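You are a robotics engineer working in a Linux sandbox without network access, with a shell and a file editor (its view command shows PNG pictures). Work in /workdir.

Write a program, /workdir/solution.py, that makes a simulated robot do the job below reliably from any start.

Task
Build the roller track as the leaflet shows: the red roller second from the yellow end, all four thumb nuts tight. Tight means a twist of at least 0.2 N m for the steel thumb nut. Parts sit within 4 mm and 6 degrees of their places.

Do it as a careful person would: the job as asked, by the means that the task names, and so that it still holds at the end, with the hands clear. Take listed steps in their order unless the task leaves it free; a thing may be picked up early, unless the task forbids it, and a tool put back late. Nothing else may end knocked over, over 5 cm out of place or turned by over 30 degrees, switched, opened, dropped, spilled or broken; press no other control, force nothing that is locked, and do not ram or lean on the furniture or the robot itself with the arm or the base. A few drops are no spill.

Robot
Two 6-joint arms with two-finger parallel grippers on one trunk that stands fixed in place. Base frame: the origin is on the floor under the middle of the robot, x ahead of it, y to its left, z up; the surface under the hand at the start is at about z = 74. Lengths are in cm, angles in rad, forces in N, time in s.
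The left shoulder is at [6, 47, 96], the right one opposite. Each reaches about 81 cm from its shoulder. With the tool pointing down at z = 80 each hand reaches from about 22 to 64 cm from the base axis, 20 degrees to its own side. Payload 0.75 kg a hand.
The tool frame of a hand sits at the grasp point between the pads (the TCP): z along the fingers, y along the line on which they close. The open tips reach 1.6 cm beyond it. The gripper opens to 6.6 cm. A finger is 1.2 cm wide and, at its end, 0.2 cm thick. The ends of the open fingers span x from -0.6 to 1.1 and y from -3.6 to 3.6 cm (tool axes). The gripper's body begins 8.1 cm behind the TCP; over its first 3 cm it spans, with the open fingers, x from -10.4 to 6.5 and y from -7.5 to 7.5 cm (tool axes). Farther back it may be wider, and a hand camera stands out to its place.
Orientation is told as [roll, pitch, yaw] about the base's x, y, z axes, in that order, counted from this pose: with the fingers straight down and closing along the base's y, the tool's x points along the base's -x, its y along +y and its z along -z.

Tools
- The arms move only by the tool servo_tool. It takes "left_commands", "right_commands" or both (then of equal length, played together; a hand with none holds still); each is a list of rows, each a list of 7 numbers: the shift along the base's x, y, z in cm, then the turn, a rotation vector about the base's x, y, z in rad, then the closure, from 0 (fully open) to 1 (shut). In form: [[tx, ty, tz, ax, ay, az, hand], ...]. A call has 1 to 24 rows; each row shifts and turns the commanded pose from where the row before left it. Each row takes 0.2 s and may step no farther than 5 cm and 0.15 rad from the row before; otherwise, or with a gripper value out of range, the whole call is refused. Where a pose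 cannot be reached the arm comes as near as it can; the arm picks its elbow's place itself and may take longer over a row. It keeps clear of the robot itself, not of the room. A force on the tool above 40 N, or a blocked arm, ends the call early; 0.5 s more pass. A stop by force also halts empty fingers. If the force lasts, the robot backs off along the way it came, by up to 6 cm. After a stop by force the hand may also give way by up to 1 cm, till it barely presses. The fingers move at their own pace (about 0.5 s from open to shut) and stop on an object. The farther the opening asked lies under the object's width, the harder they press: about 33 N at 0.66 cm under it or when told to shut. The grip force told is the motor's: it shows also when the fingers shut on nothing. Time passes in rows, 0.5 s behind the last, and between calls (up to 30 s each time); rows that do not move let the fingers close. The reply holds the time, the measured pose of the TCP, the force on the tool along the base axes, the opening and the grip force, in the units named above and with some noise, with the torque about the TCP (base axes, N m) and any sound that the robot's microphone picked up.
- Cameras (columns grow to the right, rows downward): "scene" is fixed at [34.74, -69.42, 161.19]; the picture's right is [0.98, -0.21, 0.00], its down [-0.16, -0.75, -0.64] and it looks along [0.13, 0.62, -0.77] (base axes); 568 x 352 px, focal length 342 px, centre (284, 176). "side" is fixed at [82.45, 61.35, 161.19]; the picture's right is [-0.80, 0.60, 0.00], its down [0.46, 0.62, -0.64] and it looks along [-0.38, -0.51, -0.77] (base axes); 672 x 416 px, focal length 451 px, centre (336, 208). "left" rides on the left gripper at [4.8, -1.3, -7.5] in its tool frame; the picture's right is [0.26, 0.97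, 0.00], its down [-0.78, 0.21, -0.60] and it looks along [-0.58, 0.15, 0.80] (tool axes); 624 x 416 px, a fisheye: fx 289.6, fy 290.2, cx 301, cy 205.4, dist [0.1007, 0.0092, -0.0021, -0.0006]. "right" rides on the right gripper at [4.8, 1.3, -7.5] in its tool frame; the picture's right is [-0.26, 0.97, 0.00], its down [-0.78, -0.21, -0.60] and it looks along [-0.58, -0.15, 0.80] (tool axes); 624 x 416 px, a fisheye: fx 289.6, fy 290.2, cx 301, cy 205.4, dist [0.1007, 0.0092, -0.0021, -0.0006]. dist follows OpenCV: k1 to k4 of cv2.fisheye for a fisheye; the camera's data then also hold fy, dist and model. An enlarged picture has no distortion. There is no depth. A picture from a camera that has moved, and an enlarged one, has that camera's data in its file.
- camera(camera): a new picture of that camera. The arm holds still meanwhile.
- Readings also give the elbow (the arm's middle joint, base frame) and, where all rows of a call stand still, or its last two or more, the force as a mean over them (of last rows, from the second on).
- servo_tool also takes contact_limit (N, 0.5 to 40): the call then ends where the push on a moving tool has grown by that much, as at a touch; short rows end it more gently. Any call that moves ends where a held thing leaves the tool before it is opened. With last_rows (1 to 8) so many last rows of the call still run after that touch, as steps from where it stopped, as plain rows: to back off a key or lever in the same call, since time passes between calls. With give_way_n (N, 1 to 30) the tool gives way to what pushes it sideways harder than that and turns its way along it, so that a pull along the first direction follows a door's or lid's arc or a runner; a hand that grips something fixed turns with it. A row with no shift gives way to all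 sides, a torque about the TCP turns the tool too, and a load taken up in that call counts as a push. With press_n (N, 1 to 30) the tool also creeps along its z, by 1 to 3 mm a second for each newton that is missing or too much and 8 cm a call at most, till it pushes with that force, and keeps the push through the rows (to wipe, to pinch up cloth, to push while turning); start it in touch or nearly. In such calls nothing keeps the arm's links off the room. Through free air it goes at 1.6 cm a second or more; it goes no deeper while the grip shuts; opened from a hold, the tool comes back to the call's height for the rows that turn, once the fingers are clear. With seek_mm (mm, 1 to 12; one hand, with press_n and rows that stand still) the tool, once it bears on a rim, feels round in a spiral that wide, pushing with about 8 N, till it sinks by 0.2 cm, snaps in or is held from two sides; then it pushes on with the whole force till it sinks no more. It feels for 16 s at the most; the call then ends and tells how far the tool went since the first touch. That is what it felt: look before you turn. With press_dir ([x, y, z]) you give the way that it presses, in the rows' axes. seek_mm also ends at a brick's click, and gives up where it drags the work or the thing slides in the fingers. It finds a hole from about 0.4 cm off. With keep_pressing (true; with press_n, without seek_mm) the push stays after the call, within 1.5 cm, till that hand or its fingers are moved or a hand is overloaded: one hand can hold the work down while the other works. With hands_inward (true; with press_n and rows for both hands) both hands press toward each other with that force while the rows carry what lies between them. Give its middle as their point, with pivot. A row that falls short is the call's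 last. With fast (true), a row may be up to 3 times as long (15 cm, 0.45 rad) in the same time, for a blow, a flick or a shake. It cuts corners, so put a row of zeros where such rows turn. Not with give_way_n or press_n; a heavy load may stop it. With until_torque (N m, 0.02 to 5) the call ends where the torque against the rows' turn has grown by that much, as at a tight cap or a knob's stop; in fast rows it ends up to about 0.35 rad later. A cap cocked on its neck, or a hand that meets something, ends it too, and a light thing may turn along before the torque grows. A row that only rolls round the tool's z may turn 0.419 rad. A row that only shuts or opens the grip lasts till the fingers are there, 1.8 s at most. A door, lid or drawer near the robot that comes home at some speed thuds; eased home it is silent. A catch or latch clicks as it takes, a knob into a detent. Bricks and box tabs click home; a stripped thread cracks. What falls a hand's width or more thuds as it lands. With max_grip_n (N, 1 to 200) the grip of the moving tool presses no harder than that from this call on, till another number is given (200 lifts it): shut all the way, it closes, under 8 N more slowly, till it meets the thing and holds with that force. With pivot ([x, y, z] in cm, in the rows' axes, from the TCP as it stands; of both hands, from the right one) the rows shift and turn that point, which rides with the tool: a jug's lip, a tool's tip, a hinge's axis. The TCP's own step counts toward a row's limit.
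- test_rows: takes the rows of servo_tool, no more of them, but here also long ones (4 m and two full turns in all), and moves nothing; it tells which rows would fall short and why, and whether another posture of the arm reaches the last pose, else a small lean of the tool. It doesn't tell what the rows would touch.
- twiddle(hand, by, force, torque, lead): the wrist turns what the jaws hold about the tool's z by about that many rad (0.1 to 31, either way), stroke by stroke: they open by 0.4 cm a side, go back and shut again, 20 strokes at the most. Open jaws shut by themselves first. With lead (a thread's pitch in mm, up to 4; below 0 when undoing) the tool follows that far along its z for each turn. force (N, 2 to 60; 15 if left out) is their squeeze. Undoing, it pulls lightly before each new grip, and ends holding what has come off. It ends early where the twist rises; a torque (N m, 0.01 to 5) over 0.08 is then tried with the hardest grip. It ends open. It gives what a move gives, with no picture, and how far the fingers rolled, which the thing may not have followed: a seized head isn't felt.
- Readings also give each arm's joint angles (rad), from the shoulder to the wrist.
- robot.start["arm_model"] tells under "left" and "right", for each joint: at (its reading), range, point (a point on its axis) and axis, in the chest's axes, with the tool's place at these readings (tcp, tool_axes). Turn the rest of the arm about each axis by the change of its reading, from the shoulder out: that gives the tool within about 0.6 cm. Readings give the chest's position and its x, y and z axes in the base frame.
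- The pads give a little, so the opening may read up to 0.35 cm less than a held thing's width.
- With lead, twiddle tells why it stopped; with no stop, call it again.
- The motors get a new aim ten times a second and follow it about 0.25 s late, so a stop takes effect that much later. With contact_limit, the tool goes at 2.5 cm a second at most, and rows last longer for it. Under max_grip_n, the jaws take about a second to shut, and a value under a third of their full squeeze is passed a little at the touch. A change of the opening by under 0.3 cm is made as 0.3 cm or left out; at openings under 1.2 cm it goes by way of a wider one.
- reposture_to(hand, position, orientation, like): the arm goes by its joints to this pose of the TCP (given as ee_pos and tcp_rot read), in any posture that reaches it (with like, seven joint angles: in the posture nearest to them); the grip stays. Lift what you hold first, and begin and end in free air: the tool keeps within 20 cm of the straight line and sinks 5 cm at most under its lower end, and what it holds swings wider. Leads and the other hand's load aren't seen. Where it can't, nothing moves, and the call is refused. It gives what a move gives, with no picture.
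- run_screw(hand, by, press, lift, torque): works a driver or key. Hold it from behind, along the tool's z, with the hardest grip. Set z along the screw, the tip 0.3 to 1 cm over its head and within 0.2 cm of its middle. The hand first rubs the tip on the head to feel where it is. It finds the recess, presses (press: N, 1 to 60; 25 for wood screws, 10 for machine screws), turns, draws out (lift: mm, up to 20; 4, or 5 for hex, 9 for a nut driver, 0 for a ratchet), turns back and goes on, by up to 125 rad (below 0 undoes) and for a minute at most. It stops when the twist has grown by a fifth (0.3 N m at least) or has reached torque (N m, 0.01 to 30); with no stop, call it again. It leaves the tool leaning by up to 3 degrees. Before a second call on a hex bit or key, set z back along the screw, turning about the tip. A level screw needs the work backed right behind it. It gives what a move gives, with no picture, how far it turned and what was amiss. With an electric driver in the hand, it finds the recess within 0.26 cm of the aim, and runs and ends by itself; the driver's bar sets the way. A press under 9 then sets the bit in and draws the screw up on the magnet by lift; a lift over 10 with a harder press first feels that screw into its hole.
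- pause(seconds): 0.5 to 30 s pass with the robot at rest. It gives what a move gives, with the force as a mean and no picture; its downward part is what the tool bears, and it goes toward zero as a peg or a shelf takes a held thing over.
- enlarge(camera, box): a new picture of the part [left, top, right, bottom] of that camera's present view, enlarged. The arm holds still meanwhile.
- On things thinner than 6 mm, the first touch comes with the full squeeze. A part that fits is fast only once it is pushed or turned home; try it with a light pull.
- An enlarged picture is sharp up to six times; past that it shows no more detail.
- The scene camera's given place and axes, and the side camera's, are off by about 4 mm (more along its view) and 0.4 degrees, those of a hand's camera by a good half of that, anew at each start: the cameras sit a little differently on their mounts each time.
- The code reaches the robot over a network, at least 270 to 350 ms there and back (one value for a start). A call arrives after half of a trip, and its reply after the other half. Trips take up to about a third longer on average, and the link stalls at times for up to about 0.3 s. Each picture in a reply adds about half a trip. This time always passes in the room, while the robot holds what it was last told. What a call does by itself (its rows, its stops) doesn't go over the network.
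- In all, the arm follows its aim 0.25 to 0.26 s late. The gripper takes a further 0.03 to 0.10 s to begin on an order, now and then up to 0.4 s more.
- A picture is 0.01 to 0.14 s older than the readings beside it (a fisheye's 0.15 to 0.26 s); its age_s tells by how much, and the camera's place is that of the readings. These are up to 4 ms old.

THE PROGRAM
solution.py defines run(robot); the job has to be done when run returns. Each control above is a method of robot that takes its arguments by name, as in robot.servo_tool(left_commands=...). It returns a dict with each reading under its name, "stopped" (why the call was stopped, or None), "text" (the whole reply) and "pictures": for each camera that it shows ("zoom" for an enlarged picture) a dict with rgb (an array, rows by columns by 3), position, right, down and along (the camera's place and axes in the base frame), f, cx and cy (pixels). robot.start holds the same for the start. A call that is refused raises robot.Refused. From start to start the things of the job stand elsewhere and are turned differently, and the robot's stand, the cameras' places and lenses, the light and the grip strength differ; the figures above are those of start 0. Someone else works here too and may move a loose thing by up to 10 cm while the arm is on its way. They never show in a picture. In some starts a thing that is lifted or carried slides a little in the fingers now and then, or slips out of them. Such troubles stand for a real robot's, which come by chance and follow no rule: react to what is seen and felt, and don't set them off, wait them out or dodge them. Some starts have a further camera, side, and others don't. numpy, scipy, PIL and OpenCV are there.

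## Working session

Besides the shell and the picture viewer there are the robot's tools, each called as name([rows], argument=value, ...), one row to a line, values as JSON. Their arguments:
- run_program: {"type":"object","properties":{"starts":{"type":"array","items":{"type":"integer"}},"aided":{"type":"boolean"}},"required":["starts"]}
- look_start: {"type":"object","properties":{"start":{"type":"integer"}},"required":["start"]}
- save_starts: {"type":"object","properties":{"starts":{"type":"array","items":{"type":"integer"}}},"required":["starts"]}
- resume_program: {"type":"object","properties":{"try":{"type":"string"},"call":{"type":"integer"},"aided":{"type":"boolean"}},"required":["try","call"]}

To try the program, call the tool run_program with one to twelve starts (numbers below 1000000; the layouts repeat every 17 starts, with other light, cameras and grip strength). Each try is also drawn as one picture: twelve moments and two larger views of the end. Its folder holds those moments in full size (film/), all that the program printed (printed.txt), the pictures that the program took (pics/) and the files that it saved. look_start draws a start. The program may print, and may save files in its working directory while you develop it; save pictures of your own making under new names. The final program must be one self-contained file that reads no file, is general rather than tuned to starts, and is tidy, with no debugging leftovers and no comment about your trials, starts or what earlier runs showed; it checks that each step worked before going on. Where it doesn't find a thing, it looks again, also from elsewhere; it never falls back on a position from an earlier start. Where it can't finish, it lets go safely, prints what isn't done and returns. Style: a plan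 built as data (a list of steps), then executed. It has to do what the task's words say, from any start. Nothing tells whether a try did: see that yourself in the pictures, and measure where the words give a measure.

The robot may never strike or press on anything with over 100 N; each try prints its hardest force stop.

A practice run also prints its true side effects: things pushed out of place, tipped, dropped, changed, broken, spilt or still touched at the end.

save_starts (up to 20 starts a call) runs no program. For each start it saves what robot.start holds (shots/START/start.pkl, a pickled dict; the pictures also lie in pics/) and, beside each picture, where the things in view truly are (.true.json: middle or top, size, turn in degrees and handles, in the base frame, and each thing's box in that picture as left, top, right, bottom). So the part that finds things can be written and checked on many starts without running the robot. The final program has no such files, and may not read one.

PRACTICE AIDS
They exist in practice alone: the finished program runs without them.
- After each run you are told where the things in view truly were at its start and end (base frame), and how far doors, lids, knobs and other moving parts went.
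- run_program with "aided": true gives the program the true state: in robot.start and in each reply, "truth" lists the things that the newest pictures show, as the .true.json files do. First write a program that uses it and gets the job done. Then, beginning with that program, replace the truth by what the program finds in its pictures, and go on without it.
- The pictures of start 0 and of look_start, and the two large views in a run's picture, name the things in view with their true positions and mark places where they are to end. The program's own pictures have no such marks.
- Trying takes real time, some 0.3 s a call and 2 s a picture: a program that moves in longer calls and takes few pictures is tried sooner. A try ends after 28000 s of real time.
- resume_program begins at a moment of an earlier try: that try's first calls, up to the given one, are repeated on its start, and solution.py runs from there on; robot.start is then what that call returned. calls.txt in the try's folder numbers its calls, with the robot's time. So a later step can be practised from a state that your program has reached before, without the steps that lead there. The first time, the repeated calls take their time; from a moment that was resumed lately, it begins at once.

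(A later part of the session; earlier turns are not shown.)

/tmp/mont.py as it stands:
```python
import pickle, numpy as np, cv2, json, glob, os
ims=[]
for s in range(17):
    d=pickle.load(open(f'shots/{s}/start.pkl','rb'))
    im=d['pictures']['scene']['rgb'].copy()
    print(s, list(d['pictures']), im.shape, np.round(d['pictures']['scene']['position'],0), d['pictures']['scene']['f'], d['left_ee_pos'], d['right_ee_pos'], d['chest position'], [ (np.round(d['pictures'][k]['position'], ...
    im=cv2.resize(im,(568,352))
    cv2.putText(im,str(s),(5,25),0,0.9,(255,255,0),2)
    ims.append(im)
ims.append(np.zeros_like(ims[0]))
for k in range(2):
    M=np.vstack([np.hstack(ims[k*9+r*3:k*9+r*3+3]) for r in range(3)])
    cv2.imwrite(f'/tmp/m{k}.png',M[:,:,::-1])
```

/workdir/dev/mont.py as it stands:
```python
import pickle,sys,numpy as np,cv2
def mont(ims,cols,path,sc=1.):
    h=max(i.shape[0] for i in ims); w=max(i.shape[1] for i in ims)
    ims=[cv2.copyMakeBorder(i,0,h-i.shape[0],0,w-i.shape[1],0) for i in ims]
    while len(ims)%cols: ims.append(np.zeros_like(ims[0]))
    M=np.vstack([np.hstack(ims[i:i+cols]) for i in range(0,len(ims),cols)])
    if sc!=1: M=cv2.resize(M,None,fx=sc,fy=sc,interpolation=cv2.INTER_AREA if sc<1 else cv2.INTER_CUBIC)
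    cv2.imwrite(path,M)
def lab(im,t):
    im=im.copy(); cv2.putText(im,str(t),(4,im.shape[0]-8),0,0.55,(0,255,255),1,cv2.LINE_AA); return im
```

```bash
cd /workdir/dev; wc -l src/*.py x*.py ld.py; cat src/a_head.py src/b_shapes.py src/c_vision.py
```

```text
   98 src/a_head.py
  215 src/b_shapes.py
  178 src/c_vision.py
  272 src/d_arm.py
  177 src/e_bench.py
   69 src/f_watch.py
  195 src/g_hands.py
   35 x0.py
   40 x1.py
   21 x2.py
   14 x3.py
   43 xa.py
   19 ld.py
 1376 total
"""Builds the roller track of the leaflet with two soft arms.

Every part is found, gripped and set in by fitting its known shape to the pictures of the hand cameras.
The far side of the frame lies beyond the reach of an upright hand, so the rails are first laid aside,
parts are passed to the hand that needs them, and the frame is drawn to the front of the table.
Lengths are in cm, angles in rad, and a pose is a 4 x 4 matrix.
"""
import itertools
from dataclasses import dataclass

import cv2
import numpy as np
from scipy.spatial.transform import Rotation

cv2.setNumThreads(1)

TABLE = 74.0
HANDS = ("left", "right")
SIDE = {"left": 1.0, "right": -1.0}
OTHER = {"left": "right", "right": "left"}
FULL_OPENING = 6.6
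FINGERTIP = 1.75
X, Y, Z = np.eye(3)


# ---------------------------------------------------------------- poses

def rotation(vector):
    return cv2.Rodrigues(np.asarray(vector, float))[0]


def rotation_vector(matrix):
    return Rotation.from_matrix(matrix).as_rotvec()


def pose(position=(0, 0, 0), axes=None):
    result = np.eye(4)
    result[:3, 3] = position
    if axes is not None:
        result[:3, :3] = axes
    return result


def flat(x, y, yaw, z=TABLE):
    return pose((x, y, z), rotation(yaw * Z))


def heading(placed):
    return np.arctan2(placed[1, 0], placed[0, 0])


def inverse(placed):
    return pose(-placed[:3, :3].T @ placed[:3, 3], placed[:3, :3].T)


def carry(placed, points):
    return points @ placed[:3, :3].T + placed[:3, 3]


def shifted(placed, shift):
    return pose(shift) @ placed


def from_twist(twist):
    return pose(twist[:3], rotation(twist[3:]))


def to_twist(placed):
    return np.r_[placed[:3, 3], rotation_vector(placed[:3, :3])]


def wrapped(angle):
    return (angle + np.pi) % (2 * np.pi) - np.pi


def between(start, end, share):
    return start @ from_twist(share * to_twist(inverse(start) @ end))


def adjoint(placed):
    axes, result = placed[:3, :3], np.zeros((6, 6))
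    result[:3, :3] = result[3:, 3:] = axes
    result[:3, 3:] = np.cross(placed[:3, 3], axes.T).T
    return result


def spread(shifts, turns, pivot=np.eye(4)):
    """The covariance of a body's pose, in its own axes, that may shift along and turn about the pivot's axes."""
    root = adjoint(pivot) * np.r_[np.broadcast_to(shifts, 3), np.broadcast_to(turns, 3)]
    return root @ root.T


def unit(vector):
    return vector / np.maximum(np.linalg.norm(vector, axis=-1, keepdims=True), 1e-9)


def dot(first, second):
    return np.sum(first * second, axis=-1)


# ---------------------------------------------------------------- shapes

# A cue weighs the relative change of red, green and blue that tells a face from what lies beside it.
ANY = (0, 0, 0)
LIGHT = (0.33, 0.34, 0.33)
METAL = (-0.5, 0, 1.5)
NEUTRAL = (-2, 0, 2)
YELLOW = (0.5, 0.5, -1)
BLUE = (-1, 0, 1)
RED = (1, -1, 0)
DARK = (-1, 0, 0)


class Shape:
    """Points on the edges of a body, its round rods, and boxes that hide what lies behind it."""

    def __init__(self):
        self.edges = np.zeros((0, 6, 3))
        self.rods = []
        self.boxes = []

    def add(self, points, along, face, side, cue, inner_cue):
        """Edge points between two faces: `cue` holds where they lie on the outline, `inner_cue` elsewhere."""
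        fields = [np.broadcast_to(field, points.shape) for field in (points, along, face, side, cue, inner_cue)]
        self.edges = np.concatenate([self.edges, np.stack(fields, axis=1)])

    def line(self, start, end, face, side, cue, inner_cue=None, gap=0.35):
        start, end = np.array(start, float), np.array(end, float)
        count = max(1, round(np.linalg.norm(end - start) / gap) - 1)
        points = np.linspace(start, end, count + 2)[1:-1]
        self.add(points, unit(end - start), face, side, cue, cue if inner_cue is None else inner_cue)

    def ring(self, centre, axis, radius, kind, cue, inner_cue=None, count=16):
        """A circle: the "rim" of an end face, a "hole" or a "spot" in a face, or a "band" round a rod."""
        angles = np.arange(count)[:, None] * 2 * np.pi / count
        first = np.cross(axis, X if abs(axis[0]) < 0.9 else Y)
        out = np.cos(angles) * first + np.sin(angles) * np.cross(axis, first)
        face, side = {"rim": (axis, out), "hole": (axis, axis - 0.01 * out), "spot": (axis, axis + 0.01 * out),
                      "band": (out, out + 0.01 * axis)}[kind]
        self.add(centre + radius * out, np.cross(axis, out), face, unit(side), cue,
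                 cue if inner_cue is None else inner_cue)

    def rod(self, start, end, radius, cue=ANY, gap=0.3):
        start, end = np.array(start, float), np.array(end, float)
        count = max(3, round(np.linalg.norm(end - start) / gap))
        self.rods.append((np.linspace(start, end, count), unit(end - start), radius, np.array(cue, float)))

    def top(self, low, high, cue, inner_cue=None, ends=True):
        (x0, y0), (x1, y1, z) = low[:2], high
        for y, side in ((y0, -Y), (y1, Y)):
            self.line((x0, y, z), (x1, y, z), Z, side, cue, inner_cue)
        for x, side in ((x0, -X), (x1, X)) if ends else ():
            self.line((x, y0, z), (x, y1, z), Z, side, cue, inner_cue, gap=0.25)

    def include(self, other, placed, edges=True):
        """Adds another shape that stands square to this one."""
        turn = placed[:3, :3].T
        self.boxes += [np.sort(carry(placed, np.array(box, float)), axis=0) for box in other.boxes]
        if edges:
            moved = other.edges.copy()
            moved[:, 0] = carry(placed, moved[:, 0])
            moved[:, 1:4] = moved[:, 1:4] @ turn
            self.edges = np.concatenate([self.edges, moved])
            self.rods += [(carry(placed, points), axis @ turn, radius, cue) for points, axis, radius, cue in other.rods]
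        return self

    def hides(self, points, eye):
        hidden = np.zeros(len(points), bool)
        rays = eye - points
        rays = np.where(np.abs(rays) < 1e-9, 1e-9, rays)
        for low, high in self.boxes:
            first, second = (np.add(low, 0.03) - points) / rays, (np.subtract(high, 0.03) - points) / rays
            enters, leaves = np.minimum(first, second).max(axis=1), np.maximum(first, second).min(axis=1)
            hidden |= (leaves > np.maximum(enters, 0)) & (enters < 1)
        return hidden

    def seen_from(self, eye):
        """The edge points in view, with their directions, the way off their face, and their cues."""
        points, along, face, side, cue, inner_cue = self.edges.transpose(1, 0, 2)
        sight = unit(eye - points)
        face_seen, side_seen = dot(sight, face) > 0.02, dot(sight, side) > 0.02
        blend = dot(face, side)[:, None]
        off = unit(np.where(face_seen[:, None], side - blend * face, face - blend * side))
        cue = np.where((face_seen & side_seen)[:, None], inner_cue, cue)
        found = [np.stack([points, along, off, cue], axis=1)[face_seen | side_seen]]
        found[0] = found[0][~self.hides(found[0][:, 0], eye)]
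        for middle, axis, radius, cue in self.rods:
            toward = eye - middle[0] - axis * dot(eye - middle[0], axis)
            lean = min(radius / np.linalg.norm(toward), 0.99)
            for sign in (-1, 1):
                off = lean * unit(toward) + sign * np.sqrt(1 - lean ** 2) * np.cross(axis, unit(toward))
                rows = np.stack(np.broadcast_arrays(middle + radius * off, axis, off, cue), axis=1)
                found.append(rows if radius > 1 and len(self.boxes) < 3 else rows[~self.hides(rows[:, 0], eye)])
        return np.concatenate(found).transpose(1, 0, 2)


# The frame's x runs toward its yellow end, and its z up from the table.
FRAME_LENGTH, FRAME_OUTER, FRAME_INNER, WALL_TOP = 17.0, 9.8, 7.5, 4.8
SLOTS = (12.5, 7.5, 2.5, -2.5, -7.5, -12.5)
SLOT_FLOOR, AXLE_RADIUS = 3.8, 0.35
STUD_X, STUD_Y, STUD_TOP = 10.0, 8.7, 8.1
BAR_X, BAR_TOP, PIN_Y, PIN_TOP = 15.8, 3.0, 4.0, 5.2


def stud_shape(foot):
    shape = Shape()
    shape.rod((0, 0, foot + 0.25), (0, 0, STUD_TOP - 0.15), 0.3, gap=0.15 if foot > WALL_TOP else 0.3)
    shape.ring(STUD_TOP * Z, Z, 0.228, "spot", ANY, count=10)
    return shape


def frame_shape():
    shape = Shape()
    bounds = np.r_[-FRAME_LENGTH - 0.635, sorted(SLOTS), FRAME_LENGTH + 0.635]
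    for y0, y1 in ((-FRAME_OUTER, -FRAME_INNER), (FRAME_INNER, FRAME_OUTER)):
        shape.boxes.append(((-FRAME_LENGTH, y0, 0), (FRAME_LENGTH, y1, SLOT_FLOOR)))
        for start, end in zip(bounds[:-1] + 0.635, bounds[1:] - 0.635):
            shape.top((start, y0), (end, y1, WALL_TOP), METAL)
            shape.boxes.append(((start, y0, 0), (end, y1, WALL_TOP)))
        for x in SLOTS:
            for y, side in ((y0, -Y), (y1, Y)):
                shape.line((x - 0.435, y, SLOT_FLOOR), (x + 0.435, y, SLOT_FLOOR), Z, side, METAL, gap=0.25)
        for x in (-STUD_X, STUD_X):
            shape.include(stud_shape(WALL_TOP), pose((x, np.sign(y0) * STUD_Y, 0)))
    for x, cue, inner_cue in ((BAR_X, YELLOW, LIGHT), (-BAR_X, DARK, ANY)):
        shape.boxes.append(((x - 1.2, -FRAME_INNER, 0), (x + 1.2, FRAME_INNER, BAR_TOP)))
        for side in (-X, X):
            middle = np.array([x, 0, BAR_TOP]) + 1.19 * side
            shape.line(middle - FRAME_INNER * Y, middle + FRAME_INNER * Y, Z, side, cue, inner_cue)
        for y in (-PIN_Y, PIN_Y):
            shape.rod((x, y, BAR_TOP + 0.5), (x, y, PIN_TOP - 0.2), 0.4, METAL)
            shape.ring(np.array([x, y, PIN_TOP]), Z, 0.25, "spot", LIGHT, count=10)
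    return shape


def bar_shape(size, hole_x, hole_radius, cue):
    """A bar along x with two upright holes."""
    shape = Shape()
    x, y, z = np.divide(size, 2)
    shape.boxes.append(((-x, -y, -z), (x, y, z)))
    shape.top((-x, -y), (x, y, z), cue, ANY if cue == DARK else LIGHT)
    for sign in (-1, 1):
        shape.ring(np.array([sign * hole_x, 0, z]), Z, hole_radius, "hole", LIGHT)
        shape.line((-x, sign * y, -z), (x, sign * y, -z), sign * Y, -Z, cue, gap=0.9)
        shape.line((sign * x, -y, -z), (sign * x, y, -z), sign * X, -Z, cue, gap=0.6)
        for other in (-1, 1):
            shape.line((sign * x, other * y, -z), (sign * x, other * y, z), sign * X, other * Y, cue, ANY, gap=0.5)
    return shape


def roller_shape(cue):
    """A roller along x."""
    shape = Shape()
    shape.rod(-6.4 * X, 6.4 * X, 1.5, cue)
    shape.boxes += [((-7.1, -1.37, -0.6), (7.1, 1.37, 0.6)), ((-7.1, -1.05, -1.05), (7.1, 1.05, 1.05))]
    for side in (-X, X):
        shape.ring(6.6 * side, side, 1.5, "band", LIGHT if cue == ANY else RED, count=40)
        shape.rod(7.4 * side, 8.25 * side, AXLE_RADIUS, gap=0.2)
    return shape


def nut_shape():
    shape = Shape()
    shape.ring(0.71 * Z, Z, 1.17, "rim", ANY, count=48)
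    shape.ring(0.71 * Z, Z, 0.3, "hole", LIGHT, count=24)
    shape.rod(-0.4 * Z, 0.5 * Z, 1.19)
    shape.boxes.append(((-0.8, -0.8, -0.71), (0.8, 0.8, 0.71)))
    return shape


@dataclass(eq=False)
class Kind:
    """A sort of part. Its origin is in its middle, and the fingers close along its y."""
    name: str
    size: tuple
    shape: Shape
    colour: str
    pinch: tuple        # where the pads meet it: so far off its middle that the camera sees an end or a hole
    bite: float         # how far the fingertips reach past that point
    entry: float        # how high above its seat it first meets the frame
    round_about: int = None

    def grip(self, tilt):
        """The tool's pose in the part's axes."""
        return pose(self.pinch, rotation(tilt * Y) @ np.diag([1.0, -1.0, -1.0])) @ pose((self.bite - FINGERTIP) * Z)

    def spins(self):
        """The turns that leave the part as it is, each with the lean that it gives the hand."""
        if self.round_about == 2:
            return [(pose(axes=rotation(yaw * Z)), 0.0) for yaw in np.arange(12) * np.pi / 6]
        rolls = np.linspace(-0.4, 0.4, 9) if self.round_about == 0 else [0.0]
        return [(pose(axes=rotation(yaw * Z) @ rotation(roll * X)), abs(roll)) for yaw in (0, np.pi) for roll in rolls]

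    def upright(self, placed):
        """The same place, told with the part's z as near to up as its roundness allows."""
        if self.round_about != 0:
            return placed
        across = unit(np.cross(Z, placed[:3, 0]))
        return pose(placed[:3, 3], np.stack([placed[:3, 0], across, np.cross(placed[:3, 0], across)], axis=1))


def bar_kind(name, size, hole_x, hole_radius, cue, colour, offset, bite, entry):
    shape = bar_shape(size, hole_x, hole_radius, cue)
    return Kind(name, size, shape, colour, (offset, 0, size[2] / 2 - bite), bite, entry)


RAIL = bar_kind("rail", (34, 2.2, 2.2), STUD_X, 0.36, BLUE, "blue", 6.0, 0.7, STUD_TOP - WALL_TOP)
END_STOP = bar_kind("end stop", (12, 2.2, 4.6), PIN_Y, 0.45, YELLOW, "yellow", 0.2, 1.0, PIN_TOP - BAR_TOP)
ENTRY_BLOCK = bar_kind("entry block", (12, 2.2, 2.6), PIN_Y, 0.46, DARK, "dark", 0.2, 0.55, PIN_TOP - BAR_TOP)
RED_ROLLER = Kind("red roller", (16.8, 3, 3), roller_shape(RED), "red", (2.8, 0, 0), 0.8, 1.0, 0)
PLAIN_ROLLER = Kind("plain roller", (16.8, 3, 3), roller_shape(ANY), "grey", (2.8, 0, 0), 0.8, 1.0, 0)
NUT = Kind("thumb nut", (2.4, 2.4, 1.42), nut_shape(), "steel", (0, 0, 0.15), 0.5, 1.1, 2)
PARTS_LIST = {RAIL: 2, END_STOP: 1, RED_ROLLER: 1, PLAIN_ROLLER: 5, ENTRY_BLOCK: 1, NUT: 4}


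# ---------------------------------------------------------------- pictures

TABLE_COLOUR = np.array([160.0, 140.0, 105.0])

# Two convex pieces round one finger, in the tool's axes, with y counted from its pad.
FINGER = (np.array([(0.9, 0, 1.75), (-0.35, 0, 1.85), (0.9, 0.2, 1.75), (-0.35, 0.2, 1.85), (2.1, 0, -3.8),
                    (2.1, 2.3, -3.8), (-2.0, 0, -4.6), (-2.0, 2.3, -4.6)]),
          np.array([(2.1, 0, -3.8), (2.1, 2.4, -3.8), (2.9, 0, -4.7), (2.9, 2.5, -4.7), (2.8, 0, -5.8), (2.8, 2.7, -5.8),
                    (2.1, 0, -7.3), (2.1, 2.7, -7.3), (-2.0, 0, -4.6), (-2.0, 2.7, -4.6), (-2.0, 0.6, -7.5),
                    (-2.0, 2.7, -7.5)]))


class Picture:
    """A picture with its lens. `camera` is where it was taken from, as far as that is known."""

    def __init__(self, shot):
        self.lens = {key: value for key, value in shot.items() if key != "rgb"}
        self.fisheye = shot.get("model") == "fisheye"
        self.rgb = cv2.GaussianBlur(shot["rgb"].astype(np.float32), (0, 0), 0.6)
        self.size = np.array(self.rgb.shape[1::-1])
        self.focal = np.array([shot["f"], shot.get("fy", shot["f"])])
        self.centre = np.array([shot["cx"], shot["cy"]])
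        axes = Rotation.from_matrix(np.array([shot["right"], shot["down"], shot["along"]]).T).as_matrix()
        self.camera = pose(shot["position"], axes)
        self.blind = np.zeros(self.rgb.shape[:2], np.uint8)

    def project(self, points):
        """The pixels of points that are given in the camera's axes."""
        if not self.fisheye:
            return points[..., :2] / np.maximum(points[..., 2:], 0.05) * self.focal + self.centre
        radius = np.maximum(np.hypot(points[..., 0], points[..., 1]), 1e-9)
        angle = np.minimum(np.arctan2(radius, points[..., 2]), 1.5)
        bent = angle * np.polyval([*self.lens["dist"][::-1], 1], angle ** 2)
        return points[..., :2] * (bent / radius)[..., None] * self.focal + self.centre

    def shows(self, pixels, margin=3):
        inside = np.all((pixels >= margin) & (pixels < self.size - margin - 1), axis=-1)
        cells = np.clip(pixels, 0, self.size - 1).astype(int)
        return inside & (self.blind[cells[..., 1], cells[..., 0]] == 0)

    def sample(self, pixels, method=cv2.INTER_LINEAR):
        return cv2.remap(self.rgb, pixels.astype(np.float32), None, method, borderMode=cv2.BORDER_REPLICATE)

    def edge_score(self, pixels, across, cue, blur):
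        """For each row of pixels, how well the picture's slopes there suit edges of these directions and cues."""
        smooth = cv2.GaussianBlur(np.log(self.rgb + 12), (0, 0), blur) * np.float32(blur)
        pixels = pixels.astype(np.float32)
        fall = 0
        for axis in (0, 1):
            slope = cv2.Sobel(smooth, -1, 1 - axis, axis, scale=-0.3) * (self.blind == 0)[..., None]
            fall = fall + cv2.remap(slope, pixels, None, cv2.INTER_LINEAR) * across[:, axis, None].astype(np.float32)
        suits = np.where(cue.any(axis=1), np.einsum("dpc,pc->dp", fall, cue.astype(np.float32)),
                         np.abs(fall.sum(axis=2)) / 6)
        return np.clip(suits, -0.1, 0.25).mean(axis=1)

    def mask_fingers(self, mount, opening, margin):
        self.blind[:] = 0
        for piece, side in itertools.product(FINGER, (-1, 1)):
            corners = (piece + opening / 2 * Y) * (1, side, 1)
            chords = np.linspace(corners[:, None], corners[None], 5).reshape(-1, 3)
            pixels = self.project(carry(inverse(mount), chords))
            cv2.fillConvexPoly(self.blind, cv2.convexHull(np.clip(pixels, -5000, 5000).round().astype(np.int32)), 1)
        width = 2 * round(margin * self.focal[0]) + 1
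        self.blind = cv2.dilate(self.blind, cv2.getStructuringElement(cv2.MORPH_ELLIPSE, (width, width)))
        if self.fisheye:
            columns, rows = np.meshgrid(*map(np.arange, self.size))
            self.blind[np.hypot(columns - self.centre[0], rows - self.centre[1]) > 355] = 1


@dataclass
class Fit:
    """A body's pose in the camera's axes, what the picture tells of it, and the share of its edges that showed."""
    placed: np.ndarray
    information: np.ndarray
    quality: float
    count: int


class Outline:
    """The edges of a shape as they should appear in a picture."""

    def __init__(self, picture, shape, placed, obstacles):
        self.picture = picture
        points, along, off, cue = shape.seen_from(inverse(placed)[:3, 3])
        in_camera = carry(placed, points)
        pixels = picture.project(in_camera)
        keep = picture.shows(pixels) & (in_camera[:, 2] > 0.5)
        for obstacle, where in obstacles:
            keep &= ~obstacle.hides(carry(inverse(where), in_camera), inverse(where)[:3, 3])
        self.points, self.cue, self.pixels = points[keep], cue[keep], pixels[keep]
        self.along = unit(picture.project(carry(placed, self.points + 0.01 * along[keep])) - self.pixels)
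        across = self.along[:, ::-1] * (-1, 1)
        outward = picture.project(carry(placed, self.points + 0.01 * off[keep])) - self.pixels
        self.across = across * np.where(dot(across, outward) < 0, -1, 1)[:, None]

    def profiles(self, reach):
        """Across each edge: the offsets, how well the change there suits the cue, and how strong it is."""
        offsets = np.arange(-reach - 2, reach + 2.01, 0.5)
        line = self.pixels[:, None] + offsets[:, None] * self.across[:, None]
        colours = sum(self.picture.sample(line + step * self.along[:, None]) for step in (-1.3, 0, 1.3)) / 3
        fall = colours[:, :-4] - colours[:, 4:]
        relative = fall / (colours[:, :-4] + colours[:, 4:] + 24) * 2
        suits = np.where(self.cue.any(axis=1)[:, None], dot(relative, self.cue[:, None]),
                         np.linalg.norm(relative, axis=2) / 2)
        return offsets[2:-2], suits, np.linalg.norm(fall, axis=2)

    def match(self, reach):
        """For each edge point, how far off the most likely edge in the picture lies, and whether there is one."""
        offsets, suits, strength = self.profiles(reach)
        signal = strength if reach <= 2 else suits
        peak = (signal[:, 1:-1] >= signal[:, :-2]) & (signal[:, 1:-1] > signal[:, 2:]) & (suits[:, 1:-1] > 0.05)
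        score = peak * np.sqrt(np.clip(suits[:, 1:-1], 0, 0.5)) * np.exp(-(offsets[1:-1] / reach) ** 2)
        best, rows = score.argmax(axis=1), np.arange(len(score))
        before, at, after = (signal[rows, best + step] for step in range(3))
        found = score[rows, best] > 0
        return offsets[best + 1] + found * 0.25 * (before - after) / np.minimum(before - 2 * at + after, -1e-6), found


def pixel_slopes(picture, placed, points):
    """How the pixels of a body's points move with a twist of that body."""
    here = picture.project(carry(placed, points))
    nudged = [picture.project(carry(placed @ from_twist(step), points)) for step in np.eye(6) * 1e-4]
    return np.stack([there - here for there in nudged], axis=-1) / 1e-4


def fit_shape(picture, shape, guess, looseness, reaches=(6, 4, 2.5, 1.5, 1.5), obstacles=(), start=None):
    """Moves a shape from its guessed pose, as far as the covariance allows, until it lies on the picture's edges."""
    prior = np.linalg.inv(looseness)
    placed = guess if start is None else start
    for reach in reaches:
        outline = Outline(picture, shape, placed, obstacles)
        if len(outline.points) < 12:
            return Fit(guess, np.zeros((6, 6)), 0.0, 0)
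        offsets, found = outline.match(reach)
        points, across = outline.points[found], outline.across[found]
        slopes = np.einsum("pij,pi->pj", pixel_slopes(picture, placed, points), across)
        miss, scale = -offsets[found], max(0.5, 0.35 * reach)
        strayed, step = to_twist(inverse(guess) @ placed), np.zeros(6)
        for _ in range(5):
            weights = 1 / (1 + ((miss + slopes @ step) / scale) ** 2) ** 2 / (2 * scale) ** 2
            information = (slopes.T * weights) @ slopes
            step = -np.linalg.solve(information + prior, (slopes.T * weights) @ miss + prior @ strayed)
        placed = placed @ from_twist(step)
    hits = np.sum(np.abs(miss + slopes @ step) < 1.0)
    return Fit(placed, information, hits / len(found), len(found))


def search_shape(picture, shape, guess, looseness, obstacles=(), draws=2500, tries=4, enough=0.75):
    """Like fit_shape, for a guess that may be far off: draws poses by the covariance and fits the likeliest."""
    outline = Outline(picture, shape, guess, obstacles)
    if len(outline.points) < 12:
        return Fit(guess, np.zeros((6, 6)), 0.0, 0)
    few = np.linspace(0, len(outline.points) - 1, min(len(outline.points), 220)).astype(int)
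    slopes = pixel_slopes(picture, guess, outline.points[few]) @ np.linalg.cholesky(looseness)
    width = np.sqrt(np.mean(np.sum(slopes ** 2, axis=(1, 2))))
    if width < 2.5:
        return fit_shape(picture, shape, guess, looseness, obstacles=obstacles)
    random = np.random.default_rng(0)
    steps = 1.3 * random.normal(size=(draws, 6))
    for blur, keep in ((max(1.5, width / 7), 40), (max(1.2, width / 14), 12), (1.0, 12)):
        pixels = outline.pixels[few] + np.einsum("pij,dj->dpi", slopes, steps)
        score = picture.edge_score(pixels, outline.across[few], outline.cue[few], blur) - 0.001 * dot(steps, steps)
        likeliest = np.argsort(-score)[:keep]
        found, places = steps[likeliest], pixels[likeliest]
        steps = np.r_[found, np.repeat(found, 400 // keep + 20, axis=0)]
        steps[keep:] += random.normal(size=steps[keep:].shape) * 0.9 * blur / width
    best, tried = None, []
    for step, place in zip(found, places):
        if len(tried) < tries and all(np.abs(place - other).mean() > 2 for other in tried):
            tried.append(place)
            start = guess @ from_twist(np.linalg.cholesky(looseness) @ step)
            fit = fit_shape(picture, shape, guess, looseness, (7, 5, 3.5, 2.5, 1.5, 1.5), obstacles, start)
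            best = fit if best is None or fit.quality > best.quality else best
            if best.quality > enough:
                break
    return best
```

```bash
cd /workdir/dev; cat src/d_arm.py src/e_bench.py
```

```text
# ---------------------------------------------------------------- arms

SHOULDER = {hand: np.array([6.0, 47.0 * SIDE[hand], 96.0]) for hand in HANDS}
UPPER_ARM, FOREARM, HAND_LENGTH = np.array([5.955, 0, 30.0]), 30.0, 19.97
JOINT_LOW = np.array([-1.7, -1.7, 0.48, -1.5, 0.35, -2.9])
JOINT_HIGH = np.array([1.7, 1.18, 3.0, 1.5, 2.15, 2.9])
# How far the command of each joint must lead before friction lets the joint follow.
SLACK = np.array([0.002, 0.014, 0.006, 0.003, 0.004, 0.003])
DOWN = np.diag([-1.0, 1.0, -1.0])


class Trouble(Exception):
    """A step did not work out."""


def forward(hand, joints):
    """The tool's pose at these joint angles."""
    spin, placed = -SIDE[hand] * Z, pose(SHOULDER[hand])
    links = (0 * Z, UPPER_ARM, FOREARM * Z, 0 * Z, 0 * Z, HAND_LENGTH * Z)
    for axis, angle, link in zip((spin, Y, Y, spin, Y, spin), joints, links):
        turn = rotation(axis * angle)
        placed = placed @ pose(turn @ link, turn)
    return placed


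def backward(hand, tool):
    """The joint angles, elbow up, for a pose of the tool; out of reach, those of the stretched arm."""
    wrist = tool[:3, 3] - HAND_LENGTH * tool[:3, 2] - SHOULDER[hand]
    upper, far = np.linalg.norm(UPPER_ARM), np.linalg.norm(wrist)
    waist, slope = np.arctan2(wrist[1], wrist[0]), np.arccos(wrist[2] / far)
    shoulder = slope - np.arccos(min(1, (upper ** 2 + far ** 2 - FOREARM ** 2) / (2 * upper * far)))
    forearm = slope + np.arccos(min(1, (FOREARM ** 2 + far ** 2 - upper ** 2) / (2 * FOREARM * far)))
    shoulder -= np.arctan2(UPPER_ARM[0], UPPER_ARM[2])
    rest = (rotation(waist * Z) @ rotation(forearm * Y)).T @ tool[:3, :3]
    spin = -SIDE[hand]
    return np.array([spin * waist, shoulder, forearm - shoulder, spin * np.arctan2(rest[1, 2], rest[0, 2]),
                     np.arccos(np.clip(rest[2, 2], -1, 1)), spin * np.arctan2(rest[2, 1], -rest[2, 0])])


def within_reach(hand, tool):
    """The pose, drawn in toward the shoulder if the arm would be stretched."""
    wrist = tool[:3, 3] - HAND_LENGTH * tool[:3, 2] - SHOULDER[hand]
    excess = np.linalg.norm(wrist[:2]) - np.sqrt(59.7 ** 2 - wrist[2] ** 2)
    return shifted(tool, -max(excess, 0) * unit(wrist * (1, 1, 0)))


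def upright_tool(position, yaw=0.0, pitch=0.0):
    return pose(position, rotation(yaw * Z) @ rotation(pitch * Y) @ DOWN)


def read_tool(reply, hand):
    return pose(reply[hand + "_ee_pos"], Rotation.from_euler("xyz", reply[hand + "_tcp_rot"]).as_matrix() @ DOWN)


def eased(count):
    """The shares of a way after each row, for a move of about so many rows that begins and ends gently."""
    lengths = np.ones(int(np.ceil(count))) if count < 1.3 else np.r_[0.4, np.ones(int(np.ceil(count - 0.7))), 0.35]
    return np.cumsum(lengths) / max(lengths.sum(), 1)


class Calibration:
    """A Kalman filter over the frame's place and each arm's errors: joint zeros, stand and camera mount."""

    ARM = {"left": slice(0, 18), "right": slice(18, 36)}
    FRAME = slice(36, 39)

    def __init__(self, start):
        self.nominal_mount = {hand: inverse(read_tool(start, hand)) @ Picture(start["pictures"][hand]).camera
                              for hand in HANDS}
        self.state = np.zeros(39)
        sizes = np.r_[0.04, 0.008, 0.008, 0.07, 0.04, 0.06, [0.25] * 3, [0.003] * 3, [0.2] * 3, [0.004] * 3]
        self.covariance = np.diag(np.r_[sizes, sizes, 1, 1, 0.03] ** 2)
        for hand in HANDS:
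            # The errors of the joints turn the hand, but leave its fingertips within some millimetres.
            joints = backward(hand, read_tool(start, hand))
            self.correct(self.slopes(lambda: self.tool(hand, joints))[:3], np.zeros(3), np.eye(3) / 0.9 ** 2)

    def stand(self, hand):
        shoulder = pose(SHOULDER[hand])
        return shoulder @ from_twist(self.state[self.ARM[hand]][6:12]) @ inverse(shoulder)

    def tool(self, hand, joints):
        """Where the tool truly is when the joints read so."""
        return self.stand(hand) @ forward(hand, joints + self.state[self.ARM[hand]][:6])

    def joints(self, hand, tool):
        return backward(hand, inverse(self.stand(hand)) @ tool) - self.state[self.ARM[hand]][:6]

    def mount(self, hand):
        return self.nominal_mount[hand] @ from_twist(self.state[self.ARM[hand]][12:])

    def camera(self, hand, joints):
        return self.tool(hand, joints) @ self.mount(hand)

    def frame(self):
        return flat(*self.state[self.FRAME])

    def put_frame(self, placed, shift, turn):
        self.state[self.FRAME] = *placed[:2, 3], heading(placed)
        self.covariance[self.FRAME] = self.covariance[:, self.FRAME] = 0
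        self.loosen_frame(shift, turn)

    def loosen_frame(self, shift, turn):
        self.covariance[self.FRAME, self.FRAME] += np.diag([shift, shift, turn]) ** 2

    def slopes(self, locate):
        """How a pose that follows from the state moves with it, in the pose's own axes."""
        back, result = inverse(locate()), np.zeros((6, len(self.state)))
        for index in range(len(self.state)):
            self.state[index] += 1e-5
            change = back @ locate()
            self.state[index] -= 1e-5
            result[:, index] = np.r_[change[:3, 3], change[2, 1], change[0, 2], change[1, 0]] / 1e-5
        return result

    def looseness(self, locate):
        slopes = self.slopes(locate)
        return slopes @ self.covariance @ slopes.T

    def correct(self, slopes, surprise, information):
        shared = self.covariance @ slopes.T
        gain = shared @ information @ np.linalg.inv(np.eye(len(surprise)) + slopes @ shared @ information)
        self.state += gain @ surprise
        self.covariance -= gain @ shared.T
        self.covariance = (self.covariance + self.covariance.T) / 2

    def observe(self, locate, fit):
        """Takes in a fit of the body whose pose in the camera's axes `locate` predicts."""
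        unmodelled = spread(0.035, 0.002, inverse(fit.placed))
        information = fit.information @ np.linalg.inv(np.eye(6) + unmodelled @ fit.information)
        state, covariance = self.state.copy(), self.covariance.copy()
        for _ in range(3):
            slopes = self.slopes(locate)
            surprise = to_twist(inverse(locate()) @ fit.placed) + slopes @ (self.state - state)
            self.state, self.covariance = state.copy(), covariance.copy()
            self.correct(slopes, surprise, information)


class Arm:
    """One arm: its readings, and how far its command leads them."""

    def __init__(self, rig, hand):
        self.rig, self.hand = rig, hand
        self.lead = np.zeros(6)
        self.closure = 0.0

    @property
    def joints(self):
        return backward(self.hand, read_tool(self.rig.reply, self.hand))

    @property
    def tool(self):
        return self.rig.calibration.tool(self.hand, self.joints)

    @property
    def opening(self):
        return self.rig.reply[self.hand + "_grip_width"]

    def line(self, start, goal, step):
        """Joint angles, row by row, along a straight line."""
        length, turn = np.linalg.norm(np.reshape(to_twist(inverse(start) @ goal), (2, 3)), axis=1)
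        return [self.rig.calibration.joints(self.hand, between(start, goal, share))
                for share in eased(max(length / step, turn / 0.1))]

    def swing(self, start, goal, step):
        """Joint angles, row by row, along an arc round the shoulder; what the hand holds stays level."""
        ends = [self.rig.calibration.joints(self.hand, tool) for tool in (start, goal)]
        turn = goal[:3, :3] @ start[:3, :3].T
        yaw = np.arctan2(turn[1, 0] - turn[0, 1], turn[0, 0] + turn[1, 1])
        by_joints = -SIDE[self.hand] * (ends[1] - ends[0]) @ (1, 0, 0, 0, 0, -1)
        yaw = by_joints + wrapped(yaw - by_joints)
        tilt = rotation_vector(rotation(-yaw * Z) @ turn)
        first, last = (np.array([np.hypot(x, y), np.arctan2(y, x), z])
                       for x, y, z in (start[:3, 3] - SHOULDER[self.hand], goal[:3, 3] - SHOULDER[self.hand]))
        length = np.linalg.norm((last - first) * (1, max(first[0], last[0]), 1))
        path = []
        for share in eased(max(length / step, np.linalg.norm(tilt + yaw * Z) / 0.135)):
            radius, bearing, height = first + share * (last - first)
            tool = pose(SHOULDER[self.hand] + (radius * np.cos(bearing), radius * np.sin(bearing), height),
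                        rotation(share * yaw * Z) @ rotation(share * tilt) @ start[:3, :3])
            path.append(self.rig.calibration.joints(self.hand, within_reach(self.hand, tool)))
        return path

    def route(self, goal, height, step=4.0):
        """Joint angles that lead up to a safe height, across, and down to a pose."""
        start = self.tool
        up, over = (within_reach(self.hand, shifted(tool, max(height - tool[2, 3], 0) * Z)) for tool in (start, goal))
        return self.line(start, up, 2.5) + self.swing(up, over, step) + self.line(over, goal, 2.5)

    def commands(self, path):
        """The commanded joint angles, from the present ones on, that bring the arm along a path in spite of friction."""
        result, before, lead = [self.joints + self.lead], self.joints, np.clip(self.lead, -SLACK, SLACK)
        for joints in path:
            moves = np.abs(joints - before) > (0.0003, 0.0006, 0.001, 0.0012, 0.0015, 0.0015)
            lead = np.where(moves, np.sign(joints - before) * SLACK, lead)
            before = np.where(moves, joints, before)
            result.append(before + lead)
        return result

    def rows(self, commands):
        poses, rows = [forward(self.hand, joints) for joints in commands], []
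        for before, after in zip(poses, poses[1:]):
            row = np.r_[after[:3, 3] - before[:3, 3], rotation_vector(after[:3, :3] @ before[:3, :3].T)]
            parts = int(max(np.linalg.norm(row[:3]) / 4.9, np.linalg.norm(row[3:]) / 0.148)) + 1
            rows += [[*(row / parts).tolist(), self.closure]] * parts
        return rows

    def still(self, count=1):
        return [[0.0] * 6 + [self.closure]] * count

    def follow(self, path, touching=False):
        self.rig.play({self: self.commands(path)}, touching)

    def move(self, goal, step=2.0, touching=False):
        self.follow(self.line(self.tool, goal, step), touching)

    def settle(self, goal, tolerance, lever=4.0, tries=4):
        """Moves on until the fingertips, and what lies a lever's length from them, are level with a pose."""
        for _ in range(tries):
            tool = self.tool
            turn = rotation_vector(tool[:3, :3] @ goal[:3, :3].T)
            if np.linalg.norm(np.r_[(tool - goal)[:3, 3] * (1, 1, 0.5), lever * turn * (0.3, 0.3, 1)]) < tolerance:
                break
            self.move(goal)

    def order_opening(self, opening):
        """The fingers go to this opening with the next move."""
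        self.closure = float(np.clip(1 - opening / FULL_OPENING, 0, 1))

    def open_to(self, opening):
        self.order_opening(opening)
        self.rig.play({self: [self.joints + self.lead]}, touching=True)

    def look(self):
        """A picture of the hand's camera, with its true place."""
        picture = Picture(self.rig.call("camera", camera=self.hand)["pictures"][self.hand])
        picture.mask_fingers(self.rig.calibration.mount(self.hand), self.opening, 0.03)
        picture.hand, picture.joints, picture.fits = self.hand, self.joints, []
        return picture


class Rig:
    """The robot with both arms."""

    def __init__(self, robot):
        self.robot, self.reply = robot, robot.start
        self.calibration = Calibration(robot.start)
        self.arms = {hand: Arm(self, hand) for hand in HANDS}

    def call(self, tool, **arguments):
        reply = getattr(self.robot, tool)(**arguments)
        if "left_ee_pos" in reply:
            self.reply = reply
        return reply

    def play(self, commands, touching=False):
        """Plays commanded joint angles on one arm or both. In touch, what the arm lags is kept as its strain."""
        rows = {arm: arm.rows(joints) for arm, joints in commands.items()}
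        count = max(1, *map(len, rows.values()))
        rows = {arm.hand + "_commands": own + arm.still(count - len(own)) for arm, own in rows.items()}
        for first in range(0, count, 24):
            stopped = self.call("servo_tool", **{key: own[first:first + 24] for key, own in rows.items()})["stopped"]
            if stopped:
                for arm in commands:
                    arm.lead = np.zeros(6)
                raise Trouble(f"a move was stopped: {stopped}")
        for arm, joints in commands.items():
            arm.lead = joints[-1] - arm.joints
            if not touching:
                arm.lead = np.clip(arm.lead, -SLACK, SLACK)


# ---------------------------------------------------------------- the table and what lies on it

CELL, CORNER, GRID = 0.25, np.array([14.0, -72.0]), (260, 576)
CELL_PLACES = np.stack(np.meshgrid(*[np.arange(count) * CELL for count in GRID], indexing="ij"), axis=-1) + CORNER


@dataclass(eq=False)
class Part:
    kind: Kind
    placed: np.ndarray
    seat: np.ndarray = None     # its place in the frame's axes
    mounted: bool = False
    tight: bool = False
    held: np.ndarray = None     # its pose in the tool's axes, while it is in a hand


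def cell_values(grid, points):
    cells = np.clip(np.round((points[..., :2] - CORNER) / CELL).astype(int), 0, np.subtract(GRID, 1))
    return grid[cells[..., 0], cells[..., 1]]


def footprint(placed, length, width):
    corners = np.array([(1, 1, 0), (1, -1, 0), (-1, -1, 0), (-1, 1, 0)]) * (length / 2, width / 2, 0)
    return carry(placed, corners)[:, :2]


def paint(grid, corners, value):
    cells = np.round((corners - CORNER)[:, ::-1] / CELL * 16).astype(np.int32)
    cv2.fillConvexPoly(grid, cv2.convexHull(cells), value, shift=4)


def distances(taken):
    return cv2.distanceTransform((taken == 0).astype(np.uint8), cv2.DIST_L2, 5) * CELL


def hand_points(opening):
    """Points on the underside of the fingers and of the gripper's body, in the tool's axes."""
    rise, along, out = (axis.ravel() for axis in np.meshgrid(np.linspace(0, 6.5, 14), np.linspace(-1, 1, 5), (0, 1)))
    finger = np.stack([0.28 + along * (0.6 + 0.28 * rise), opening / 2 + out * (0.2 + 0.37 * rise), FINGERTIP - rise], 1)
    body = np.stack(np.meshgrid(np.arange(-10.5, 7, 0.7), np.arange(-7.7, 8, 0.7), -7.3), axis=-1).reshape(-1, 3)
    return np.concatenate([finger, finger * (1, -1, 1), body])


@dataclass
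class Hold:
    """A way to carry a part: the tool's poses where it takes the part and where it leaves it."""
    cost: float
    hand: str
    take: np.ndarray
    leave: np.ndarray


class Bench:
    """What is known of the table: the bare places, the frame and the parts."""

    def __init__(self, calibration):
        self.calibration = calibration
        self.bare = np.zeros(GRID, np.uint8)
        self.parts = []
        self.lane = np.zeros(GRID, np.uint8)
        self.work_place = None

    def place_of(self, part):
        return self.calibration.frame() @ part.seat if part.mounted else part.placed

    def heights(self, without=None):
        """How high things stand on each cell."""
        frame, grid = self.calibration.frame(), np.where(self.bare, TABLE, TABLE + 0.7).astype(np.float32)
        blocks = [(TABLE + WALL_TOP, footprint(frame @ pose(side * STUD_Y * Y), 34, 2.3)) for side in (-1, 1)]
        blocks += [(TABLE + PIN_TOP, footprint(frame @ pose((x, y, 0)), 1, 1))
                   for x in (-BAR_X, BAR_X) for y in (-PIN_Y, PIN_Y)]
        blocks += [(TABLE + BAR_TOP, footprint(frame @ pose(x * X), 2.4, 15)) for x in (-BAR_X, BAR_X)]
        blocks += [(TABLE + STUD_TOP, footprint(frame @ pose((x, y, 0)), 0.9, 0.9))
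                   for x in (-STUD_X, STUD_X) for y in (-STUD_Y, STUD_Y)]
        for part in self.parts:
            if part is not without and part.held is None:
                placed, (length, width, height) = self.place_of(part), part.kind.size
                tiers = ((0.1, 0.95, 0.85), (0.35, 0.65, 0.85), (0.5, 0.3, 0.85), (0.12, 0.25, 1)) \
                    if part.kind.round_about == 0 else ((0.5, 1, 1),)
                blocks += [(placed[2, 3] + up * height, footprint(placed, long * length, wide * width))
                           for up, wide, long in tiers]
        for height, corners in sorted(blocks, key=lambda block: block[0]):
            paint(grid, corners, height)
        leaflet = TABLE + 1.7 * (CELL_PLACES[..., 0] - 66) * (np.abs(CELL_PLACES[..., 1]) < 33)
        return np.maximum(grid, leaflet)

    def tool_cost(self, hand, tool, heights, points):
        """How awkward a pose is for an arm; infinite if it, or the way down to it, is out of reach."""
        joints = np.array([self.calibration.joints(hand, shifted(tool, rise * Z)) for rise in (0, 4)])
        if np.any(joints < JOINT_LOW) or np.any(joints > JOINT_HIGH):
            return np.inf
        points = carry(tool, points)
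        overlap = max(0.0, np.max(cell_values(heights, points) - points[:, 2]))
        return 2 * max(0.0, 0.75 - joints[:, 2].min()) + 0.05 * joints[0, 5] ** 2 + 3 * overlap

    def best_tool(self, hand, kind, placed, grip, heights, points):
        """The least awkward pose of the tool, with its cost, that has this grip on a part that lies so."""
        tools = [(placed @ spin @ grip, lean) for spin, lean in kind.spins()]
        return min(((self.tool_cost(hand, tool, heights, points) + 4 * lean ** 2, tool) for tool, lean in tools),
                   key=lambda option: option[0])

    def hold(self, hand, part, start, target, mounting=False):
        """The best way for a hand to carry a part from one place to another; None if there is none."""
        kind, best, heights = part.kind, None, self.heights(part)
        points = hand_points(kind.size[1] + 1.2), hand_points(kind.size[1] + 0.4)
        steps = 0 if mounting and kind is NUT else 3 if mounting else 5
        for tilt in sorted(np.arange(-steps, steps + 1) * 0.12, key=abs):
            cost, tools = 6 * tilt ** 2, []
            for placed, finger_points in zip((start, target), points):
                if cost < (best.cost if best else 8):
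                    extra, tool = self.best_tool(hand, kind, kind.upright(placed), kind.grip(tilt), heights, finger_points)
                    cost, tools = cost + extra, tools + [tool]
            if cost < (best.cost if best else 8):
                best = Hold(cost, hand, *tools)
        return best

    def best_hold(self, part, start, target, mounting=False):
        holds = [self.hold(hand, part, start, target, mounting) for hand in HANDS]
        return min(filter(None, holds), key=lambda hold: hold.cost, default=None)

    def in_lane(self, part, placed):
        points = carry(placed, np.linspace(-0.5, 0.5, 20)[:, None] * (part.kind.size[0] - part.kind.size[1]) * X)
        return cell_values(distances(self.lane), points).min() < part.kind.size[1] / 2 + 1.0

    def spots(self, part, hands, reach, off_lane):
        """Free places for a part, the best first, that lie within the reach of these hands."""
        length, width, height = part.kind.size
        room = distances(self.heights(part) > TABLE + 0.1)
        lane_room = distances(self.lane) if off_lane else np.full(GRID, 99.0)
        x, y, yaw = (axis.ravel() for axis in np.meshgrid(np.arange(24, 60, 1.5), np.arange(-60, 61, 1.5),
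                                                          np.arange(12 if length > width else 1) * np.pi / 12))
        middles = np.stack([x, y], axis=1)
        along = np.linspace(-0.5, 0.5, int(length))[:, None] * (length - width)
        points = middles[:, None] + along * np.stack([np.cos(yaw), np.sin(yaw)], axis=1)[:, None]
        gaps = cell_values(room, points) - width / 2
        pinched = np.abs(along[:, 0]) < part.kind.pinch[0] + 2.5
        spans = np.array([np.linalg.norm(middles - SHOULDER[hand][:2], axis=1) for hand in hands])
        usable = (gaps.min(axis=1) > 1.0) & (gaps[:, pinched].min(axis=1) > 1.6) & (spans.max(axis=0) < reach) \
            & (spans.min(axis=0) > 24) & (cell_values(lane_room, points).min(axis=1) > width / 2 + 1.6)
        cost = 0.02 * np.linalg.norm(middles - part.placed[:2, 3], axis=1) + 0.3 * np.maximum(spans.max(axis=0) - 54, 0) \
            - 0.5 * np.minimum(gaps.min(axis=1), 2.5) - 0.5 * np.minimum(gaps[:, pinched].min(axis=1), 3.5)
        order = [index for index in np.argsort(np.where(usable, cost, np.inf))[:40] if usable[index]]
        return [flat(x[index], y[index], yaw[index], TABLE + height / 2) for index in order[:6] + order[6::6]]

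    def plan_drag(self):
        """Finds where upright hands reach all four studs, and a way there that passes the roller rests."""
        start = self.calibration.frame()
        fixed = (self.bare == 0).astype(np.uint8)
        for part in self.parts:
            if part.kind.round_about == 0:
                paint(fixed, footprint(part.placed, *part.kind.size[:2]), 1)
        room = distances(fixed)
        corners = np.c_[footprint(np.eye(4), 2 * FRAME_LENGTH, 2 * FRAME_OUTER), np.zeros(4)]
        rim = np.linspace(corners, np.roll(corners, 1, axis=0), 40).reshape(-1, 3)
        needed = min(0.9, cell_values(room, carry(start, rim)).min() - 0.2)
        square = np.pi / 2 * np.sign(heading(start))
        options = []
        for x, y, yaw in itertools.product(np.arange(33, 43, 0.5), np.arange(-8, 9), np.linspace(-0.18, 0.18, 7)):
            place = flat(x, y, square + yaw)
            studs = carry(place, corners * (STUD_X / FRAME_LENGTH, STUD_Y / FRAME_OUTER, 0))[:, None, :2]
            span = np.linalg.norm(studs - [SHOULDER[hand][:2] for hand in HANDS], axis=2).min(axis=1).max()
            gap = cell_values(room, carry(place, rim)).min()
            if gap > needed:
                options.append((max(span - 55.5, 0) ** 2 + 0.05 * (y - 0.5) ** 2 + 40 * yaw ** 2 - min(gap, 2.5), place))
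        for _, place in sorted(options, key=lambda option: option[0]):
            for share in (0, 0.4, 0.7, 1):
                via = shifted(start, share * (place[0, 3] - start[0, 3]) * X)
                way = [between(*ends, part) for ends in ((start, via), (via, place)) for part in np.linspace(0, 1, 12)]
                if min(cell_values(room, carry(placed, rim)).min() for placed in way) > min(needed, 0.6):
                    self.lane[:] = 0
                    for placed in way:
                        paint(self.lane, carry(placed, corners)[:, :2], 1)
                    self.work_place = place
                    return [via, place] if share else [place]
        raise Trouble("there is no room to draw the frame nearer")
```

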